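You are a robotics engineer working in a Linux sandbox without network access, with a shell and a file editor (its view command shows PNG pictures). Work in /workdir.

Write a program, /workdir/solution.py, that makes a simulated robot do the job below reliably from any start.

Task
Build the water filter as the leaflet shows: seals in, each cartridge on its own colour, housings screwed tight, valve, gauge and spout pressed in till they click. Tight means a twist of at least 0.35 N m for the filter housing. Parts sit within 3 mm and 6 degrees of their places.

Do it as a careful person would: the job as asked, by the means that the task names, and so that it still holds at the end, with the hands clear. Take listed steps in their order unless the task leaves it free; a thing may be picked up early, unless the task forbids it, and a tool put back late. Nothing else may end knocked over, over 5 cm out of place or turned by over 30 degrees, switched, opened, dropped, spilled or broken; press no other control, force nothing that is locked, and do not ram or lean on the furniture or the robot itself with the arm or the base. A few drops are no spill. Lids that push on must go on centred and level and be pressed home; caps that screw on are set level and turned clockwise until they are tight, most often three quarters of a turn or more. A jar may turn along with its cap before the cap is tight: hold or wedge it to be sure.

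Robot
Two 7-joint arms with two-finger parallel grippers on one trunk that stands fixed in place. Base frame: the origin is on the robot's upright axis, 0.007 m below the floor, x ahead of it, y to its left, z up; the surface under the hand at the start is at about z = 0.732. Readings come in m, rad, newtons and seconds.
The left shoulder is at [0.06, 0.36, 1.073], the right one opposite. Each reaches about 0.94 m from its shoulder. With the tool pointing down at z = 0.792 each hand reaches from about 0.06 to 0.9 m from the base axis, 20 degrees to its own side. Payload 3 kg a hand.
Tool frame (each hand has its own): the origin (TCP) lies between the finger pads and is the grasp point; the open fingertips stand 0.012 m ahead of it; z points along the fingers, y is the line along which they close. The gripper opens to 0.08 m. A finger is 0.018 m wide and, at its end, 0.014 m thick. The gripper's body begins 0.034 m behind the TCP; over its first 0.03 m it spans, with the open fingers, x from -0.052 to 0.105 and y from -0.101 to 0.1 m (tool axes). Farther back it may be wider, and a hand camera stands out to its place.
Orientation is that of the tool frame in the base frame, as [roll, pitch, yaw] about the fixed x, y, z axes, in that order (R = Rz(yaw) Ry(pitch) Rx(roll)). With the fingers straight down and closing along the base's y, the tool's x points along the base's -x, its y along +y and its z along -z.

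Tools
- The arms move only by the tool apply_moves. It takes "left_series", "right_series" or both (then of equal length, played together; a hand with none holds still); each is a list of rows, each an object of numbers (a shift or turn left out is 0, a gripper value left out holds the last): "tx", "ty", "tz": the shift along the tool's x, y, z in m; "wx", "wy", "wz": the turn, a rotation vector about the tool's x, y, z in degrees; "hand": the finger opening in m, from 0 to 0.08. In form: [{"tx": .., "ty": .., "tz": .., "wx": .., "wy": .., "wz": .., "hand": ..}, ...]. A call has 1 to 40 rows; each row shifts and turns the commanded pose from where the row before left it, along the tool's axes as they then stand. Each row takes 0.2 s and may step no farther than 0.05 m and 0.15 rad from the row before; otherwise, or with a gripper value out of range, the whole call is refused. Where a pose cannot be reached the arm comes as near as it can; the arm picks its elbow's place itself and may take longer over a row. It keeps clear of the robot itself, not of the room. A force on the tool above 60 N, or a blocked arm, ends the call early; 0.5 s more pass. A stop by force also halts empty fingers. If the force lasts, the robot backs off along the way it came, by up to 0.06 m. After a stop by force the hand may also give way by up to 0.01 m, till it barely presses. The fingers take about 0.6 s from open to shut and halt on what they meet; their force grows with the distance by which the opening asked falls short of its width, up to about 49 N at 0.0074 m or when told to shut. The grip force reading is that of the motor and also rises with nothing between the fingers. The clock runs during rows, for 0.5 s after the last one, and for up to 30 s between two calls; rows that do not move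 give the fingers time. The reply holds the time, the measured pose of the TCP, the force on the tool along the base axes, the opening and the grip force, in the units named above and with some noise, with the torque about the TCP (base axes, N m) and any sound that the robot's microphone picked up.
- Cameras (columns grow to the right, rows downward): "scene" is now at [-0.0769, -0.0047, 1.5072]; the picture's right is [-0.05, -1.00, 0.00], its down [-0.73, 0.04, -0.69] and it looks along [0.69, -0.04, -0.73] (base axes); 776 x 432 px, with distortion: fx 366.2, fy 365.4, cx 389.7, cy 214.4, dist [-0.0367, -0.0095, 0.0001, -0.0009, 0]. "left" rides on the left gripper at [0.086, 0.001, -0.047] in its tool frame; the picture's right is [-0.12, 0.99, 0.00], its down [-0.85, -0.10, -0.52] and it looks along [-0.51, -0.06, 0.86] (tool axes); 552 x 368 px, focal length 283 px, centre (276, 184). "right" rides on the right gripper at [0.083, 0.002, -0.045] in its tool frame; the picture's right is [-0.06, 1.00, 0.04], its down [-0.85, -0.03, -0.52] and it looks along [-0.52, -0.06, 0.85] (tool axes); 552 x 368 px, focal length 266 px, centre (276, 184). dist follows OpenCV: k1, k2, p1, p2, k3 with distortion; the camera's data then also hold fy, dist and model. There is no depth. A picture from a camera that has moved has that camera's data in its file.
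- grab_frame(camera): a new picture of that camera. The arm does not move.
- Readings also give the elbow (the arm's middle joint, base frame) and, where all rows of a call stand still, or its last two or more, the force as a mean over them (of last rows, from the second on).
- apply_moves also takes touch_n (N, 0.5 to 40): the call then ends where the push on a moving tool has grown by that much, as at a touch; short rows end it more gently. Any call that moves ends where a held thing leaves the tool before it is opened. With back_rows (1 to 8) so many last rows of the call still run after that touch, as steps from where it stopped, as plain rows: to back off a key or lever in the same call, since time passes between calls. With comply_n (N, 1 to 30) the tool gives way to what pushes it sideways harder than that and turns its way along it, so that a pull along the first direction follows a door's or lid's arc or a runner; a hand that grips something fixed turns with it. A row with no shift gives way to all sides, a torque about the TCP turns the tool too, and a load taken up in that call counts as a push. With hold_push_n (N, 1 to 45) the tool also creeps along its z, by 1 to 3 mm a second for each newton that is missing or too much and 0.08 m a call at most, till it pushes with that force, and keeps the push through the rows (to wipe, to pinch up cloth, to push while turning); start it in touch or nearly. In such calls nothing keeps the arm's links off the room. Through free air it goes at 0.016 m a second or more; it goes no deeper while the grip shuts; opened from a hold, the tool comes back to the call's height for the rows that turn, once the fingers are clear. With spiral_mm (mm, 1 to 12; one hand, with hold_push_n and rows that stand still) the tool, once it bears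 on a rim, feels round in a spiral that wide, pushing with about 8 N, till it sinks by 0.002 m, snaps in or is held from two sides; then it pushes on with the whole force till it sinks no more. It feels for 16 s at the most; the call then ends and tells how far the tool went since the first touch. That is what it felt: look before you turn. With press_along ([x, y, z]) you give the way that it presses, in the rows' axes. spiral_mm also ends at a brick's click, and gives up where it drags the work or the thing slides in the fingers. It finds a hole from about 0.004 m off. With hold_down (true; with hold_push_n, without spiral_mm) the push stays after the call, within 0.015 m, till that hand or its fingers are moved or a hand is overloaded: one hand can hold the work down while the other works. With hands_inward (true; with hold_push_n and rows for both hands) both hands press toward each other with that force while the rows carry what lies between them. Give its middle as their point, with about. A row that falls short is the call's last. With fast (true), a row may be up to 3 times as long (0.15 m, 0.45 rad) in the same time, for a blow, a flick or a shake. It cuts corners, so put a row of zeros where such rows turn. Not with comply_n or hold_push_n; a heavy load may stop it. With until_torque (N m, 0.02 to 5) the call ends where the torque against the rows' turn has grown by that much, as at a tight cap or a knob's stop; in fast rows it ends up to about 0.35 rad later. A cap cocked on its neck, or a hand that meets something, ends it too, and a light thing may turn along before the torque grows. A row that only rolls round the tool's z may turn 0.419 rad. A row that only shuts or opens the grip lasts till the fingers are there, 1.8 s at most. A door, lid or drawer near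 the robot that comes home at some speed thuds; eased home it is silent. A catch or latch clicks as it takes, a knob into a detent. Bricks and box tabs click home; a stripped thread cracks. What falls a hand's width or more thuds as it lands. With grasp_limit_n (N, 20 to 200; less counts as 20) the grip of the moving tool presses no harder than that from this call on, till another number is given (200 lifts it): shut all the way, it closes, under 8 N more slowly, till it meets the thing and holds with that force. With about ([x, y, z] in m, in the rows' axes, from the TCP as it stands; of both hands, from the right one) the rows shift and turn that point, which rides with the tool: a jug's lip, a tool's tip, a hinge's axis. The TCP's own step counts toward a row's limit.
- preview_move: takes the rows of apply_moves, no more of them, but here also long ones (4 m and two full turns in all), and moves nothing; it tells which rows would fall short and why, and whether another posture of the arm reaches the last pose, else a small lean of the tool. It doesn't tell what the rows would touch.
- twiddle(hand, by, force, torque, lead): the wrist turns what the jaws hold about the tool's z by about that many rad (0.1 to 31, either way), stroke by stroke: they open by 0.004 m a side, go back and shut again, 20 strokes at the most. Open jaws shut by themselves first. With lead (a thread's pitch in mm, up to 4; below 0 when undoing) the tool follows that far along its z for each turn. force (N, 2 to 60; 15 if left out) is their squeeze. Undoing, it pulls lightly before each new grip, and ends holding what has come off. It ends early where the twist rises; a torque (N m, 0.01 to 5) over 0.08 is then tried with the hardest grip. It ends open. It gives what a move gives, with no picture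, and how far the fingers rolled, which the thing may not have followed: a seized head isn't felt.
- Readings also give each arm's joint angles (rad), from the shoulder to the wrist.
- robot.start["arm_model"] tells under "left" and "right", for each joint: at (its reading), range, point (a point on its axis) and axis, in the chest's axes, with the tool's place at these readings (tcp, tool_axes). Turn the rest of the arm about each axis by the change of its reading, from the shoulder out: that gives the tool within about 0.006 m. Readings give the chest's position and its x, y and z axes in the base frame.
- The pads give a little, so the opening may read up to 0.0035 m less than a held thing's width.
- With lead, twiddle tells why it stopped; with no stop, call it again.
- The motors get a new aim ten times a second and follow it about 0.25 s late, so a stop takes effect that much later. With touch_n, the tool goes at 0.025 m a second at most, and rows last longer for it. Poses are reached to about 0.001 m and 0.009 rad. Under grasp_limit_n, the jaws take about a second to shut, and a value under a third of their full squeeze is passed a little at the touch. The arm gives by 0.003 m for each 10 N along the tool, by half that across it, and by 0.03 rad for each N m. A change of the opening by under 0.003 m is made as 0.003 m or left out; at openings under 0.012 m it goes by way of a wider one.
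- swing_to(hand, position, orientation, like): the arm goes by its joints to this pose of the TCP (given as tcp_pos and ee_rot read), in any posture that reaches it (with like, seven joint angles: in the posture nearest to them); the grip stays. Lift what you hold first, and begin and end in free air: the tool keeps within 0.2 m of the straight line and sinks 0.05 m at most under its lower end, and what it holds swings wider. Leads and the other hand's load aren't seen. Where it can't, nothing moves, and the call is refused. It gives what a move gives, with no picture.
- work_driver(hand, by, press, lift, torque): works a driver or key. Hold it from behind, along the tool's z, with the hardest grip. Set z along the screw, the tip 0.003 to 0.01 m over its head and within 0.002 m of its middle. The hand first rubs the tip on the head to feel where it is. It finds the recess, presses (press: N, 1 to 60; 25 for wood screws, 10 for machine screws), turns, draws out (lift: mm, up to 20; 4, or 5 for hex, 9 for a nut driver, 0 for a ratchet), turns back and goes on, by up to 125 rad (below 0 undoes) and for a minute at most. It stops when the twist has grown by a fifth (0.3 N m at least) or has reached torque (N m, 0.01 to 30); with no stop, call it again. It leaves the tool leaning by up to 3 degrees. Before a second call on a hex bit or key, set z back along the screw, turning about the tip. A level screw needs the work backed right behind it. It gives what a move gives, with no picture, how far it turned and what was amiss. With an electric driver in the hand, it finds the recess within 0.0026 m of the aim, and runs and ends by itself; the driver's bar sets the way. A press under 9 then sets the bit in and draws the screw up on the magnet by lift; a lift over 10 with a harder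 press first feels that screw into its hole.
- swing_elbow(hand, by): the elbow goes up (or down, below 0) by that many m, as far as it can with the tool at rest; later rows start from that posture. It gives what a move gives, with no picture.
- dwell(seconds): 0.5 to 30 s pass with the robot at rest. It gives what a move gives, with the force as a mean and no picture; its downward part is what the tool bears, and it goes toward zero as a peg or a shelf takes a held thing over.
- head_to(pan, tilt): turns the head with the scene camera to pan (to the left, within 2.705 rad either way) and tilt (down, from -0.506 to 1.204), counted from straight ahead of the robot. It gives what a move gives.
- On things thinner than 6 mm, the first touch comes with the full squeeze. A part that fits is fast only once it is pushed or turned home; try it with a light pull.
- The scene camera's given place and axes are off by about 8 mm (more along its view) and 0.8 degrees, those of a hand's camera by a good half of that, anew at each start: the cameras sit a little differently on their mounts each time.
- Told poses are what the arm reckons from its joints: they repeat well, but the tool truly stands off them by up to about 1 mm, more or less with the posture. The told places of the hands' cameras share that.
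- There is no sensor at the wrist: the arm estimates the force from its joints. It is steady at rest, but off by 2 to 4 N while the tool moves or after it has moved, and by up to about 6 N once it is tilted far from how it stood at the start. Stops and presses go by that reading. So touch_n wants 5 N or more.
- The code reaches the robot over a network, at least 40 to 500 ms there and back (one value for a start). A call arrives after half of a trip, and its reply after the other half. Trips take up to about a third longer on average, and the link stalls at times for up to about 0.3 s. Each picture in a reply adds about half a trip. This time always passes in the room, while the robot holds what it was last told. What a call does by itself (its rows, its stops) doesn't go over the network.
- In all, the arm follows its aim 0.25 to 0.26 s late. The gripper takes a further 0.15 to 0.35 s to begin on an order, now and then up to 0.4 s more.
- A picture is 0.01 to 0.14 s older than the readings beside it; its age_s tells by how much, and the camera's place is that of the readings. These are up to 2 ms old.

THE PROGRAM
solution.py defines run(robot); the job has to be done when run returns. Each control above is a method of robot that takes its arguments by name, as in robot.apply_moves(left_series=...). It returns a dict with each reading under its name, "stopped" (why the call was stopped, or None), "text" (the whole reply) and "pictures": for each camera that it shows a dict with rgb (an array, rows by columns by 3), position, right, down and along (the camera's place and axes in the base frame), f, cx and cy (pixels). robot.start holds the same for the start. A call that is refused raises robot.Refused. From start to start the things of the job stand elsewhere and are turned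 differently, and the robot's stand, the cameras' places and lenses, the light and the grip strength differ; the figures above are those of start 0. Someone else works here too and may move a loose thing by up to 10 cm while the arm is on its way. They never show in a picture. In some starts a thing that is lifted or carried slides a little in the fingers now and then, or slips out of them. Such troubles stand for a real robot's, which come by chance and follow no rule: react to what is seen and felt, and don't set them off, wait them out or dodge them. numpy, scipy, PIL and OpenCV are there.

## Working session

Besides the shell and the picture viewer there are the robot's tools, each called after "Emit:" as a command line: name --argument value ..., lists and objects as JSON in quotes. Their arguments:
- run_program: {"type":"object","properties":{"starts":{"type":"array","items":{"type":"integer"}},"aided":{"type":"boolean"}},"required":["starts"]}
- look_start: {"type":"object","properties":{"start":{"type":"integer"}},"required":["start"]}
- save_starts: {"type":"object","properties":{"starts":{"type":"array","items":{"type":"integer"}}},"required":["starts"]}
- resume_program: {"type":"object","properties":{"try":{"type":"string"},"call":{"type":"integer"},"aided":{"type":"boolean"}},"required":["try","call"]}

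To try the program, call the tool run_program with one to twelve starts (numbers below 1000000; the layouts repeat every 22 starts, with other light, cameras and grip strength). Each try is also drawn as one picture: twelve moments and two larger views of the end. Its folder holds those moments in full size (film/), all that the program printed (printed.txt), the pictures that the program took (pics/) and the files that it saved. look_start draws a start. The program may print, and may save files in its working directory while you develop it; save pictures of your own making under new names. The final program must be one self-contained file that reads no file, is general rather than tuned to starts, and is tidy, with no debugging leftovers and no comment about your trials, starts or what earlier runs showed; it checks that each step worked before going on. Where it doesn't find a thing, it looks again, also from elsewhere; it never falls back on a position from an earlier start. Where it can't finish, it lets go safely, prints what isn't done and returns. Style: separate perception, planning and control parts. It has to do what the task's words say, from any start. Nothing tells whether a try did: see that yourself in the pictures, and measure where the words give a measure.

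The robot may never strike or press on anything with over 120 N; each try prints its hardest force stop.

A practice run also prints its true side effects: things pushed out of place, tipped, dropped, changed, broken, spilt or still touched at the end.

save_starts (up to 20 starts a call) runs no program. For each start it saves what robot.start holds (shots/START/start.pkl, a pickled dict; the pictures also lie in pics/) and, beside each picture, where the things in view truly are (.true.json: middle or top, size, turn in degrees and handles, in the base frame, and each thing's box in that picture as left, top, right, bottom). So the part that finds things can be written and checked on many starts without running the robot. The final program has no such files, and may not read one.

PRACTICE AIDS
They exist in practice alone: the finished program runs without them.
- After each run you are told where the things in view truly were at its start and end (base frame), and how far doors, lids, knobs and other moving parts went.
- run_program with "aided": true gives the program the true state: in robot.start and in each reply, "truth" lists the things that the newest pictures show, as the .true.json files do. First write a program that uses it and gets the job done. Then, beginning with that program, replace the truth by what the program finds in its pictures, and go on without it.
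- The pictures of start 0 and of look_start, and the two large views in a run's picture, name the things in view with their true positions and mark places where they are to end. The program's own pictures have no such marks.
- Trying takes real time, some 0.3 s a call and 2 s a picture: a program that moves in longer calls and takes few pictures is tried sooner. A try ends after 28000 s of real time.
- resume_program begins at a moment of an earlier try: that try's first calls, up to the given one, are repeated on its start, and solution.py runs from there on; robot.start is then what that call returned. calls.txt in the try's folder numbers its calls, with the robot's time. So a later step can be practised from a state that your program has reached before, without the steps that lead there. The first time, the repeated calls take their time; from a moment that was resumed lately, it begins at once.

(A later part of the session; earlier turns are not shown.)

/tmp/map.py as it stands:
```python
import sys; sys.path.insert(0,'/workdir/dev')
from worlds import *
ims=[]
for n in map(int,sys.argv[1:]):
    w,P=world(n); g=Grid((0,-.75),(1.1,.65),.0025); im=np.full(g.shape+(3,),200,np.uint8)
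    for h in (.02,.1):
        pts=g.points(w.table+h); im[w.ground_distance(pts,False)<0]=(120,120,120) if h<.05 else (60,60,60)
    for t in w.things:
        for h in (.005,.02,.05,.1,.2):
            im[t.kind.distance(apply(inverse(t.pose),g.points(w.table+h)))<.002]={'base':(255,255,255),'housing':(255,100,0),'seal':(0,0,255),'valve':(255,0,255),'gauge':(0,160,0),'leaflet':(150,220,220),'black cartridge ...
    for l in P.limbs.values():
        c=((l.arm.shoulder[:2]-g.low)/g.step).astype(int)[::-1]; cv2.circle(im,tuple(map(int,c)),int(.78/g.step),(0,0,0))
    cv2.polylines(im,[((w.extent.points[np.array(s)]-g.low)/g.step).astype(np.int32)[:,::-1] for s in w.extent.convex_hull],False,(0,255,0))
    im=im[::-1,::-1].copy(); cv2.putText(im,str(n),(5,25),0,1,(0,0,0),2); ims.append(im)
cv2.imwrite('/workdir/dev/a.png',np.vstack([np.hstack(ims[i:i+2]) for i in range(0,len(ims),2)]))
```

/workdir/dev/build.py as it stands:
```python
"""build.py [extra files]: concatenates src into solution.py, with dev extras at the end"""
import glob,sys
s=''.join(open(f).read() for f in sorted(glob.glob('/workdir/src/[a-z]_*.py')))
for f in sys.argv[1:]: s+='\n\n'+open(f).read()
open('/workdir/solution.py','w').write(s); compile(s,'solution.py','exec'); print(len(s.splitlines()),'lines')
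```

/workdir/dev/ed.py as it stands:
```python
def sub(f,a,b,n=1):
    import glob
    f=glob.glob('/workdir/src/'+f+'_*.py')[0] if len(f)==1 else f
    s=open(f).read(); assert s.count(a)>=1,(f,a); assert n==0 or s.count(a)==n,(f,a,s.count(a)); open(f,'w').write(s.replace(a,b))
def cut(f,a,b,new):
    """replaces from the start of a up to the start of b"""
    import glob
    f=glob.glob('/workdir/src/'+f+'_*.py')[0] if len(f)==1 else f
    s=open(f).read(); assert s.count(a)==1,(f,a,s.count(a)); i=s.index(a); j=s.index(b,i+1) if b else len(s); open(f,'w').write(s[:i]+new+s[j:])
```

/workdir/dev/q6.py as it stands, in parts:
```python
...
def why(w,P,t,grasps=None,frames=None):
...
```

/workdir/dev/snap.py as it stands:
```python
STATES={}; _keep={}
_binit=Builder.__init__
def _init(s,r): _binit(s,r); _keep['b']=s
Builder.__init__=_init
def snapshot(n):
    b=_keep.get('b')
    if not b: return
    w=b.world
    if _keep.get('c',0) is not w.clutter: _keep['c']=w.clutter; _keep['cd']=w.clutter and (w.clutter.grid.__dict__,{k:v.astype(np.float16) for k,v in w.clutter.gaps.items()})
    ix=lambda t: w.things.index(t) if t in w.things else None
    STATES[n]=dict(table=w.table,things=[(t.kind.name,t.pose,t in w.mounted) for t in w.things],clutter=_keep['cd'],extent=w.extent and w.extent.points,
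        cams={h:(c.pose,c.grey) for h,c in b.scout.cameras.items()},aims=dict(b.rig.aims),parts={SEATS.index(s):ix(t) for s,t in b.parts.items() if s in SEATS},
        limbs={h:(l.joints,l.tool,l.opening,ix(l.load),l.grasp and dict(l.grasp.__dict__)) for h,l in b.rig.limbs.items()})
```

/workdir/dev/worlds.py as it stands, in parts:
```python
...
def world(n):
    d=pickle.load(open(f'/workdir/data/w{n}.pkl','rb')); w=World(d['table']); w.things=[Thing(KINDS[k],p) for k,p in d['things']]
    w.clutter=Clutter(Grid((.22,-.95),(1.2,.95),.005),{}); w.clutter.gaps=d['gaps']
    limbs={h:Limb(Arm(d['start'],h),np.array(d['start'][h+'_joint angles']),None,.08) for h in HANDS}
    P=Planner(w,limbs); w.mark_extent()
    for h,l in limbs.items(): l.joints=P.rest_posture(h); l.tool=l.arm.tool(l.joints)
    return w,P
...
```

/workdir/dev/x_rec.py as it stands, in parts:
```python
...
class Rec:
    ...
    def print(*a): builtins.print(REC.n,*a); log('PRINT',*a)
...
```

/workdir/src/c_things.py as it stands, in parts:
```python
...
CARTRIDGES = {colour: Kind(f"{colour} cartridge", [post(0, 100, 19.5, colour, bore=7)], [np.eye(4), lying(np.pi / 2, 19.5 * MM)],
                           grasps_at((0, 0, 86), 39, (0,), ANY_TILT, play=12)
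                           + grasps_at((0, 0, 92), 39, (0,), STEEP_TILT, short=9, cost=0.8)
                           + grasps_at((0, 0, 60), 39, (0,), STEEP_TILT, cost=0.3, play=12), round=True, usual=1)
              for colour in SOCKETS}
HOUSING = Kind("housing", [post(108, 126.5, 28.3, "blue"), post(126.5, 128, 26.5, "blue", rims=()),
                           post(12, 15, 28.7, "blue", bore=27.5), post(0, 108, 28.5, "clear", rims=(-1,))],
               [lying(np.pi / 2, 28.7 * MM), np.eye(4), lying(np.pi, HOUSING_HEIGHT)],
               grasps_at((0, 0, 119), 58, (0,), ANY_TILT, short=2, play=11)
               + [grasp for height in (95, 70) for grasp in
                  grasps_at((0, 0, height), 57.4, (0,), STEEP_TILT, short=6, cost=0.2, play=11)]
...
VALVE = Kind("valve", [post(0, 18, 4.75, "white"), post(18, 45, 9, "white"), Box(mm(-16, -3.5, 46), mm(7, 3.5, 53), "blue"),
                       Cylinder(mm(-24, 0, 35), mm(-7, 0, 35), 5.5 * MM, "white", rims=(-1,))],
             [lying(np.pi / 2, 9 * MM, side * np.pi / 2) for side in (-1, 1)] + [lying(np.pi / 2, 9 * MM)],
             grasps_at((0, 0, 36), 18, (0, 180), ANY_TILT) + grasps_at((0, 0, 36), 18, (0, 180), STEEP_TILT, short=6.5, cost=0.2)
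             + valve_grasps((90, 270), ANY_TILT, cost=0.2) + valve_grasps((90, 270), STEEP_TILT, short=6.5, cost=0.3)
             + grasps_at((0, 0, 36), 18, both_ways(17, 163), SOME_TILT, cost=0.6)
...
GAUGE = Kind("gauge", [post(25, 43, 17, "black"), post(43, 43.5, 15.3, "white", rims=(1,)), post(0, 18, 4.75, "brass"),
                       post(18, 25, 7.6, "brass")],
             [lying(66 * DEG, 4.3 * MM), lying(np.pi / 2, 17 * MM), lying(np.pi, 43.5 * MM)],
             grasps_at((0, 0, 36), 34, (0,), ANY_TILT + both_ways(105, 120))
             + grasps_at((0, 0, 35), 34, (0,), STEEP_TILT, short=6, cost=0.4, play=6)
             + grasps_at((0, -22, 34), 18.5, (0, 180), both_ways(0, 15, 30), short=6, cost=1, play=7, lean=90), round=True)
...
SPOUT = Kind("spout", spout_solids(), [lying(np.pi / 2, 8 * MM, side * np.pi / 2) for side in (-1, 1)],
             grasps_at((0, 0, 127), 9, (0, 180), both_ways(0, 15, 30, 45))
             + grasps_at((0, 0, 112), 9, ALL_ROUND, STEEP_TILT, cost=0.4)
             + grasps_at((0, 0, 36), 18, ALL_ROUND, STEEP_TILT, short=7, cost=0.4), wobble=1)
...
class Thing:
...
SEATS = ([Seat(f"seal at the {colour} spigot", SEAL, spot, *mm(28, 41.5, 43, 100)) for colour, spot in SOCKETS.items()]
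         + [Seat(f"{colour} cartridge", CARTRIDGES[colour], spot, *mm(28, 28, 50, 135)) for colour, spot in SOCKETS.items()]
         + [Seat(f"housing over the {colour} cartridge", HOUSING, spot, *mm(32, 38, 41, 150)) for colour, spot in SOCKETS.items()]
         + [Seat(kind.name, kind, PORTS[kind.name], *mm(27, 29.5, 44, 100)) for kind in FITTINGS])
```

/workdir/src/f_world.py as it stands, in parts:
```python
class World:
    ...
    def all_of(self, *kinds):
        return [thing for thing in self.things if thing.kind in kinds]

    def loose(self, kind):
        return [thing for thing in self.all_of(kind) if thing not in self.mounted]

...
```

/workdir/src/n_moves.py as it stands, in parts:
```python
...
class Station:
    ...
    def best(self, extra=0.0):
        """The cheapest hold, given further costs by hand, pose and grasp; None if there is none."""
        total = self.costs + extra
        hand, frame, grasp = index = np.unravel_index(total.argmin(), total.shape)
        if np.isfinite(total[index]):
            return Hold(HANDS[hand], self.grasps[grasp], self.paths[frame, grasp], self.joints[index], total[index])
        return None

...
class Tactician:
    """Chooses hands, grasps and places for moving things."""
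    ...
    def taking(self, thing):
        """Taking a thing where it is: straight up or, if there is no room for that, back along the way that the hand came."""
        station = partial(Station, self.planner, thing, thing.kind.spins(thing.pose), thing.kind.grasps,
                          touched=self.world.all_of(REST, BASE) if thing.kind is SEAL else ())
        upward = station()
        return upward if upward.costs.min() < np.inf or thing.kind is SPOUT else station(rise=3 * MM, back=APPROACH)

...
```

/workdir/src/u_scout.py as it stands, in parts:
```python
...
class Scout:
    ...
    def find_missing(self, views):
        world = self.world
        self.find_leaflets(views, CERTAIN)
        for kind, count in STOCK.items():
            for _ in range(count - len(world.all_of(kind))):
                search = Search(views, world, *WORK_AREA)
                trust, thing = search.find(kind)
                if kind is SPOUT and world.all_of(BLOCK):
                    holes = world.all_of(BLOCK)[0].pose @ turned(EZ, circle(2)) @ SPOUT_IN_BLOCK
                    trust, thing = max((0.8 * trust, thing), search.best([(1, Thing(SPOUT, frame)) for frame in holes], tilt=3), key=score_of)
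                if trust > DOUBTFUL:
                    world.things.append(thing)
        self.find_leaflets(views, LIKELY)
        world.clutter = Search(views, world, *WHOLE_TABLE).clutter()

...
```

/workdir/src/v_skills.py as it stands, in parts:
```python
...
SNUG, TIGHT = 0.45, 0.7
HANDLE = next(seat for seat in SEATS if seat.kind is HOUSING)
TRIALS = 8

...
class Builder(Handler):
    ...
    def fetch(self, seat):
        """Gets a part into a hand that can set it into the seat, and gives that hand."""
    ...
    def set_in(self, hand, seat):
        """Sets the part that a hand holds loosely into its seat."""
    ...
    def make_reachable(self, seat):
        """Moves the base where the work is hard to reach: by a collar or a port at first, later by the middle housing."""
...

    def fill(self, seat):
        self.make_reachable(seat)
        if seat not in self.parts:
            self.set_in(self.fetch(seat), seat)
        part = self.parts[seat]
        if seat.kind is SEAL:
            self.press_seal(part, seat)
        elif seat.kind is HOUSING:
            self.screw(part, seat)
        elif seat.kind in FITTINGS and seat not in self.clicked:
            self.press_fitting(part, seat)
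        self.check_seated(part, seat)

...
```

View /workdir/runs/036_start9/pics/000_scene.png

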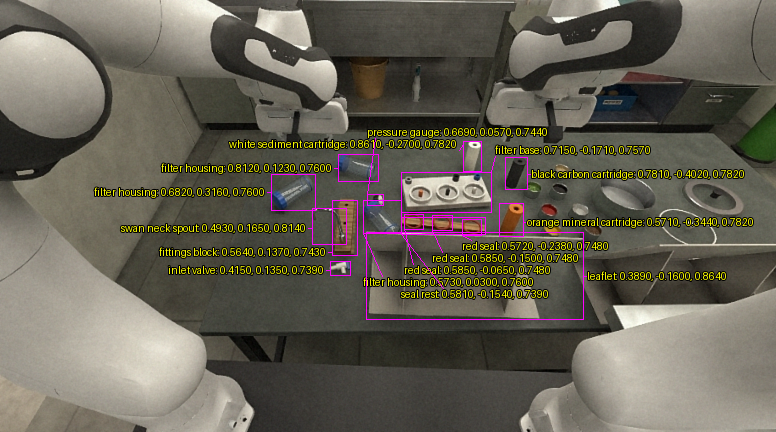

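```bash
cd /workdir/dev; OMP_NUM_THREADS=1 python /tmp/map.py 9 13
```

```text
(no output)
```

View /workdir/dev/a.png

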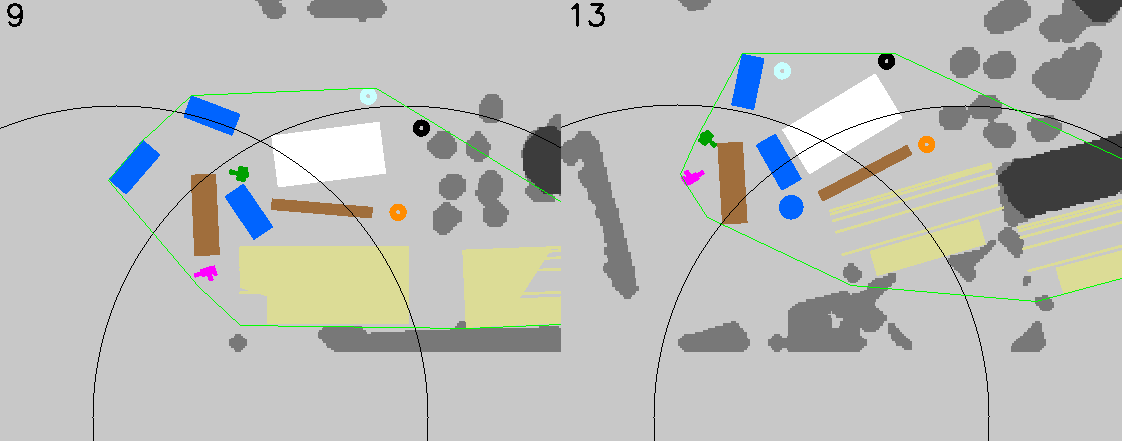

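```bash
cd /workdir/dev; cat > /tmp/t9.py <<'E'
import sys; sys.path.insert(0,'/workdir/dev')
from q6 import *
w,P=world(9)
w.things=[t for t in w.things if t.kind not in (HOUSING,SPOUT,*CARTRIDGES.values())]
why(w,P,w.all_of(VALVE)[0])
T=Tactician(P); s=T.taking(w.all_of(VALVE)[0]); print(np.sort(s.costs.min((0,1)))[:20])
E
OMP_NUM_THREADS=1 python /tmp/t9.py; cat /tmp/p1.txt /tmp/p2.txt | cut -c1-220 | tail -12
```

```text
valve [0.4126 0.1364 0.7408] axis [ 0.3185 -0.9479 -0.0001] hand ok 9 of 332
  left dist 0.534 ik at 263 ik all 217 both 9 final 9 0.4177355801271926
  right dist 0.694 ik at 234 ik all 207 both 9 final 4 0.4007620413053656
[1.308  1.5323 1.689  1.6981 1.8291 2.2318 2.6939 2.9237 2.9608    inf    inf    inf    inf    inf    inf    inf    inf    inf    inf    inf]
9 H0.0 ho:l66/1.8 ho:l42/1.8 ho:l54/1.2 Hinf DRAG9 48/18 c5.7 ->4.3 va:X H0.6 ga:l54/6.0D H0.3 sp:r0/0.4 t152
13 H6.0 bl:r42/5.9 wh:l42/4.3 ho:l66/5.1 ho:r10/0.5 ho:l105/9.3D Hinf DRAG9 179/92 c4.7 ->1.9 va:l42/13.4D H0.6 ga:l30/2.1 H0.3 sp:l0/0.3 t160
7 H0.0 ho:r78/6.8 ho:r90/2.5 ho:l54/1.2 H5.7 va:r66/8.1 H0.7 ga:l54/6.8D H0.4 sp:r0/0.5 t86
8 H0.0 ho:r66/3.9 ho:l90/6.4D ho:l66/2.1 H5.2 va:l105/13.0D H3.3 ga:l66/6.7D H0.4 sp:r0/0.4 t98
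0 H0.0 se:r12/2.5 ho:r78/1.5 ho:r66/1.3 ho:r66/1.7 H1.5 va:r78/10.6D H0.6 ga:l54/1.1 H0.5 sp:r0/0.4 t84
1 H0.0 ho:r42/0.9 ho:r42/1.2 ho:r0/0.6 H1.8 va:r78/11.2D H0.7 ga:r90/6.6D H0.3 sp:r0/0.3 t89
19 H0.0 ho:l66/1.7 ho:l66/5.6D ho:l42/0.8 Hinf DRAG9 47/109 c4.5 ->2.2 va:l66/6.3 H0.7 ga:l66/3.6 H0.3 sp:r0/0.9 t159
20 H26.0 DRAG0 150/17 c6.8 ->2.4 ho:r78/2.1 ho:r54/1.5 ho:l42/4.2D H2.3 va:r105/10.7D H0.6 ga:l54/4.6D H0.2 sp:r0/0.3 t91
16 H13.0 DRAG0 67/70 c1.9 ->0.0 ho:r66/1.6 ho:r90/1.9 ho:l42/1.1 Hinf DRAG9 33/67 c3.1 ->1.6 va:l78/10.2D H0.6 ga:l90/6.6D H0.5 sp:r15/0.5 t165
10 H0.0 ho:r54/5.0 ho:r78/1.8 ho:l0/0.3 H1.9 va:r66/9.0 H0.7 ga:r66/1.4 H0.3 sp:r0/0.3 t91
11 H0.0 ho:r90/4.4 ho:l66/1.9 ho:l0/0.2 H2.0 va:l105/10.7D H0.7 ga:r54/1.5 H0.4 sp:r0/0.3 t88
12 H0.0 ho:l66/1.4 ho:l66/1.4 ho:l0/0.4 H4.9 va:r105/10.4D H1.8 ga:r20/1.3 H0.5 sp:r0/0.7 t91
```

```bash
cd /workdir/dev; cat > /tmp/e.py <<'E'
import sys; sys.path.insert(0,'/workdir/dev')
from ed import *
sub('v','''    def fill(self, seat):
        self.make_reachable(seat)
        if seat not in self.parts:
''','''    def clear_way(self, seat):
        """Stands the tall spout loosely in its port ahead of time where it keeps the hands from another fitting."""
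        if seat.kind in (VALVE, GAUGE) and SPOUT_PORT not in self.parts:
            if not all(self.tactician.taking(thing).best() for thing in self.world.loose(seat.kind)):
                self.set_in(self.fetch(SPOUT_PORT), SPOUT_PORT)

    def fill(self, seat):
        self.make_reachable(seat)
        if seat not in self.parts:
            self.clear_way(seat)
''')
sub('v','''HANDLE = next(seat for seat in SEATS if seat.kind is HOUSING)
''','''HANDLE, SPOUT_PORT = (next(seat for seat in SEATS if seat.kind is kind) for kind in (HOUSING, SPOUT))
''')
sub('u','''                    trust, thing = max((0.8 * trust, thing), search.best([(1, Thing(SPOUT, frame)) for frame in holes], tilt=3), key=score_of)
''','''                    standing = search.best([(1, Thing(SPOUT, frame)) for frame in holes], tilt=3)
                    trust, thing = max((0.8 * trust, thing), standing, key=score_of)
''')
E
python /tmp/e.py; cd ..; python dev/build.py dev/x_rec.py; cat dev/x_rec.py; cat dev/hooks.py; (for i in $(seq 1 20); do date; ps aux --sort=-%cpu | head -4 | cut -c1-200; sleep 60; done) > /tmp/ps.log 2>&1 &
```

```text
2694 lines
# ---- development only: records every call and prints what perception found
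import pickle,time,traceback,os
np.set_printoptions(precision=2,suppress=True,linewidth=200)
LOG=[]
def log(*a):
    s=' '.join(str(x) for x in a); LOG.append(s); _logf.write(s+'\n'); _logf.flush()
def brief(name,kw,r):
    if name=='grab_frame': return 'pic '+kw['camera']
    h=kw.get('hand') or ('left' if 'left_series' in kw else 'right'); rows=kw.get(h+'_series',[])
    what='swing' if name=='swing_to' else 'grip %.0f'%(rows[0]['hand']*1e3) if len(rows)==1 and list(rows[0])==['hand'] else 'rows%d'%len(rows) if rows else name
    opt={k:v for k,v in kw.items() if k in('touch_n','until_torque','hold_push_n','spiral_mm')}
    extra=[l for l in r['text'].split('\n') if not l.startswith(('t:','left_','right_','chest','head pan')) and 'joints allow' not in l and 'stops so far' not in l]
    extra=[l.replace('the force on the tool','F').replace('The commanded pose now lies on','CMD')[:170] for l in extra]
    return f"{h[0]} {what} {opt or ''} t{r['t']:.0f} p{np.array(r[h+'_tcp_pos'])*1e3} F{np.array(r[h+'_contact_force'])} T{np.array(r[h+'_ft_torque'])} w{r[h+'_width']*1e3:.1f} {extra or ''}"+(f" q{np.array(r[h+'_joint angles'])}" if name=='swing_to' else '')
class Rec:
    def __init__(s,robot): s.r=robot; s.start=robot.start; s.Refused=robot.Refused; s.n=0; s.truth=[]; s.f=None if 'Replay' in globals() else open('rec.pkl','wb'); s.save(('start',{},robot.start))
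    def save(s,x):
        if s.f:
            n,k,r=x
            if isinstance(r,dict) and r.get('pictures'): r=dict(r,pictures={c:dict(p,rgb=cv2.imencode('.png',p['rgb'],[cv2.IMWRITE_PNG_COMPRESSION,1])[1]) for c,p in r['pictures'].items()})
            pickle.dump((n,k,r),s.f); s.f.flush()
    def __getattr__(s,name):
        def f(**kw):
            snapshot(s.n); s.n+=1
            try: r=getattr(s.r,name)(**kw)
            except s.Refused as e: s.save((name,kw,str(e))); log(s.n,'REFUSED',name,e); raise
            s.save((name,kw,r)); log(s.n,brief(name,kw,r))
            if name=='grab_frame': s.truth=r.get('truth',[])
            return r
        return f
def rel(f): return '%s r%s'%(place(f)*1e3,rotvec(f[:3,:3])/DEG)
def tr(thing):
    c=apply(thing.pose,np.mean([[sg*max(sg*s.frame[i,3]+s.extent(s.frame[i,:3]) for s in thing.kind.solids) for i in range(3)] for sg in (-1,1)],0)-(thing.kind is BASE)*1.5*MM*EZ); ts=[t for t in REC.truth if thing.kind.name.split()[-1] in t['name'] and 'centre' in t]
    if not ts: return ''
    t=min(ts,key=lambda t:norm(t['centre']-c)); return 'TE %s yaw %s tilt %s'%((t['centre']-c)*1e3,t.get('yaw'),t.get('tilt'))
def hook(cls,name,after=None,before=None):
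    f=getattr(cls,name)
    def g(s,*a,**k):
        b=before(s,*a,**k) if before else None
        r=None
        try: r=f(s,*a,**k); return r
        finally:
            if after:
                try: after(s,b,r,*a,**k)
                except Exception: log('hook',traceback.format_exc())
    setattr(cls,name,g)
exec(open('/workdir/dev/hooks.py').read())
exec(open('/workdir/dev/snap.py').read())
_run=run
def run(robot):
    global REC,_logf,print
    _logf=open('log.txt' if 'Replay' not in globals() else '/tmp/replay.txt','w'); REC=Rec(robot); t0=time.time(); c0=time.process_time()
    import builtins
    def print(*a): builtins.print(REC.n,*a); log('PRINT',*a)
    try: _run(REC)
    except Exception: print(traceback.format_exc()[-900:])
    if 'Replay' not in globals(): pickle.dump(STATES,open('states.pkl','wb'))
    print('real %.0f cpu %.0f'%(time.time()-t0,time.process_time()-c0))
hook(Scout,'refresh',lambda s,b,r,t,views,**k: log('   refresh',t.kind.name,'moved',(t.middle-apply(b,t.kind.middle))*1e3,'%.1fdeg'%(gap(b,t.pose)[1]/DEG),'sup %.2f like %.2f'%(support(t,views,s.world.things),likeness(t,views,s.world.things)),rel(s.world.mounted[t]) if t in s.world.mounted else '',tr(t)),lambda s,t,*a,**k:t.pose)
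def _ml(s,b,views,hand,*a,**k):
    l=s.rig.limbs[hand]; w=s.world
    if views: log('   load slid',rel(inverse(l.grasp.frame)@b),'in base',rel(inverse(w.base.pose)@l.load.pose),'sup',np.array([[support(t,[v],w.things) for v in views] for t in (l.load,w.base)]).ravel(),'d',np.array([norm(place(v.pose)-place(l.load.pose)) for v in views]),tr(l.load),'| base',tr(w.base)[8:])
hook(Scout,'measure_load',_ml,lambda s,hand,*a,**k:s.rig.limbs[hand].grasp.frame)
hook(Scout,'calibrate',lambda s,b,r,*a: log('   cams',[rel(c.pose) for c in s.cameras.values()],'table %.4f'%s.world.table,tr(s.world.base)))
hook(Search,'best',lambda s,b,r,*a,**k: r and r[1] and log('   found',r[1].kind.name,'%.2f'%r[0],r[1].middle*1e3))
hook(Builder,'fill',None,lambda s,seat: log('=====',seat.name))
hook(Tactician,'pick',lambda s,b,r,*a: log('   pick',[h and '%s tilt %.0f w%.0f cost %.1f'%(h.hand,h.grasp.tilt/DEG,h.grasp.width*1e3,h.cost) for h in r]))
hook(Scout,'relocate',lambda s,b,r,t,*a: log('   relocate',t.kind.name,'moved',(t.middle-apply(b,t.kind.middle))*1e3,'%.1fdeg'%(gap(b,t.pose)[1]/DEG),tr(t)),lambda s,t,*a,**k:t.pose)
hook(Tactician,'stroke',lambda s,b,r,t,turn,*a: r and log('   stroke %.2f of %.2f %s tilt %.0f w%.0f cost %.1f'%(r[1],turn,r[0].hand,r[0].grasp.tilt/DEG,r[0].grasp.width*1e3,r[0].cost)))
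hook(Search,'in_seat',lambda s,b,r,t: log('   in_seat %.2f'%r[0],rel(inverse(s.world.base.pose)@r[1].pose),tr(r[1])))
def draw(v,things,focus,others,r=200,span=.06):
    sc=float(np.clip(r/(span*v.focal/norm(focus-place(v.pose))),1,8)); c=v.project(focus)[0]; c=np.clip(c,0,[552,368])
    M=np.array([[sc,0,r-sc*c[0]],[0,sc,r-sc*c[1]]]); im=cv2.warpAffine(np.clip(v.rgb/v.camera.grey*95,0,255).astype(np.uint8)[...,::-1].copy(),M,(2*r,2*r),flags=cv2.INTER_CUBIC)
    for t in things:
        l=outline(t,place(v.pose),span/25,others); l=l[v.shows(l.points)]
        for p in v.project(l.points)[0]@M[:,:2].T+M[:,2]:
            x,y=int(round(p[0])),int(round(p[1]))
            if 0<=x<2*r and 0<=y<2*r: im[y:y+2,x:x+2]=(0,255,0)
    cv2.putText(im,str(REC.n),(4,18),0,.6,(0,255,255),2); return im
SHEET=[]; DRAW=[int(x) for x in os.environ.get('DRAW','').split(',') if x]
def show(views,things,focus,others):
    if REC.n in DRAW:
        SHEET.extend(draw(v,things,focus,others,span=float(os.environ.get('SPAN',.06))) for v in views[:4]); L=SHEET+[SHEET[0]*0]*(-len(SHEET)%4 if len(SHEET)>4 else 0)
        cv2.imwrite('/workdir/dev/a.png',np.vstack([np.hstack(L[i:i+4]) for i in range(0,len(L),4)]))
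hook(Scout,'measure_load',lambda s,b,v,hand,*a,**k: v and show(v,[s.rig.limbs[hand].load,s.world.base],place(s.rig.limbs[hand].load.pose),s.world.things))
hook(Scout,'refresh',lambda s,b,r,t,views,**k: (t.kind is not BASE or os.environ.get('BASE')) and show(views,[t,s.world.base],t.middle,s.world.things))
if hasattr(Scout,'feel_table'): hook(Scout,'feel_table',lambda s,b,r: log('   table %.4f -> %.4f'%(b,s.world.table)),lambda s:s.world.table)
```

Emit:
run_program --starts '[9,5]' --aided true

```text
start 9: the program ran to its end; ended at 1826 s after 834 calls; force stops 0; side effects: none; picture: runs/037_start9/film.png
truly, at the start (base frame, m): filter base middle [0.715, -0.171, 0.757], turned 97.0 degrees; red seal middle [0.572, -0.238, 0.748], turned -23.0 degrees; white sediment cartridge middle [0.861, -0.27, 0.782], turned 172.0 degrees; red seal middle [0.585, -0.15, 0.748], turned -170.0 degrees; black carbon cartridge middle [0.781, -0.402, 0.782], turned 16.0 degrees; red seal middle [0.585, -0.065, 0.748], turned 6.0 degrees; orange mineral cartridge middle [0.571, -0.344, 0.782], turned 117.0 degrees; filter housing middle [0.812, 0.123, 0.76], turned 159.0 degrees; filter housing middle [0.573, 0.03, 0.76], turned 124.0 degrees; filter housing middle [0.682, 0.316, 0.76], turned -131.0 degrees; inlet valve middle [0.415, 0.135, 0.739], turned 19.0 degrees; pressure gauge middle [0.669, 0.057, 0.744], turned 101.0 degrees; swan neck spout middle [0.493, 0.165, 0.814], turned 93.0 degrees; fittings block middle [0.564, 0.137, 0.743], turned 93.0 degrees; leaflet middle [0.389, -0.16, 0.864], turned 90.0 degrees; seal rest middle [0.581, -0.154, 0.739], turned 85.0 degrees
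truly, at the end (base frame, m): filter base middle [0.674, -0.174, 0.757], turned 82.0 degrees; white sediment cartridge middle [0.64, -0.257, 0.81], turned -36.0 degrees; black carbon cartridge middle [0.653, -0.171, 0.81], turned 18.0 degrees; orange mineral cartridge middle [0.664, -0.087, 0.81], turned 123.0 degrees; filter housing middle [0.664, -0.086, 0.828], turned -80.0 degrees; filter housing middle [0.64, -0.256, 0.828], turned 170.0 degrees; filter housing middle [0.652, -0.171, 0.828], turned 19.0 degrees; inlet valve middle [0.415, 0.135, 0.739], turned 19.0 degrees; pressure gauge middle [0.669, 0.057, 0.744], turned 101.0 degrees; swan neck spout middle [0.493, 0.165, 0.814], turned 93.0 degrees; leaflet middle [0.389, -0.721, 0.864], turned 93.0 degrees
491 valve: no valve can be taken
547 valve: no valve can be taken
603 valve: no valve can be taken
649 valve: no valve can be taken
696 valve: no valve can be taken
741 valve: no valve can be taken
787 valve: no valve can be taken
833 valve: no valve can be taken
833 Stopped: the valve could not be fitted.
834 Not done: valve, gauge, spout.
834 real 2230 cpu 558

start 5: the program ran to its end; ended at 1716 s after 893 calls; force stops 0; side effects: none; picture: runs/037_start5/film.png
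truly, at the start (base frame, m): filter base middle [0.561, 0.062, 0.756], turned -170.0 degrees; red seal middle [0.737, 0.137, 0.747], turned 30.0 degrees; white sediment cartridge middle [0.781, 0.202, 0.781], turned -83.0 degrees; red seal middle [0.779, 0.064, 0.747], turned -174.0 degrees; black carbon cartridge middle [0.59, 0.217, 0.781], turned 123.0 degrees; red seal middle [0.807, -0.014, 0.747], turned -158.0 degrees; orange mineral cartridge middle [0.712, 0.229, 0.781], turned -135.0 degrees; filter housing middle [0.492, -0.086, 0.76], turned 124.0 degrees; filter housing middle [0.627, -0.221, 0.76], turned 88.0 degrees; filter housing middle [0.841, -0.171, 0.76], turned -164.0 degrees; inlet valve middle [0.766, -0.407, 0.739], turned 27.0 degrees; pressure gauge middle [0.675, -0.111, 0.744], turned 132.0 degrees; swan neck spout middle [0.838, -0.325, 0.814], turned -81.0 degrees; cardamom cup middle [0.546, 0.31, 0.748], turned -23.0 degrees; chilli cup middle [0.687, 0.339, 0.748], turned -29.0 degrees; mustard seed cup middle [0.573, 0.419, 0.748], turned -103.0 degrees
truly, at the end (base frame, m): filter base middle [0.559, 0.066, 0.756], turned -171.0 degrees; white sediment cartridge middle [0.648, 0.058, 0.809], turned -100.0 degrees; black carbon cartridge middle [0.562, 0.044, 0.809], turned 112.0 degrees; red seal middle [0.478, 0.031, 0.761], turned -51.0 degrees; orange mineral cartridge middle [0.477, 0.031, 0.809], turned -165.0 degrees; filter housing middle [0.563, 0.044, 0.827], turned -18.0 degrees; filter housing middle [0.478, 0.031, 0.827], turned 17.0 degrees; filter housing middle [0.648, 0.058, 0.827], turned -132.0 degrees; inlet valve middle [0.673, 0.129, 0.786], turned -171.0 degrees; pressure gauge middle [0.595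, 0.116, 0.781], turned -171.0 degrees; swan neck spout middle [0.411, 0.086, 0.837], turned -170.0 degrees
88 seal at the black spigot: the seal at the black spigot does not go in
256 white cartridge: the white cartridge has slid too far in the fingers
580 valve: the valve is not where it was
788 gauge: the left arm finds no way
893 The water filter is built.
893 real 2205 cpu 429
```

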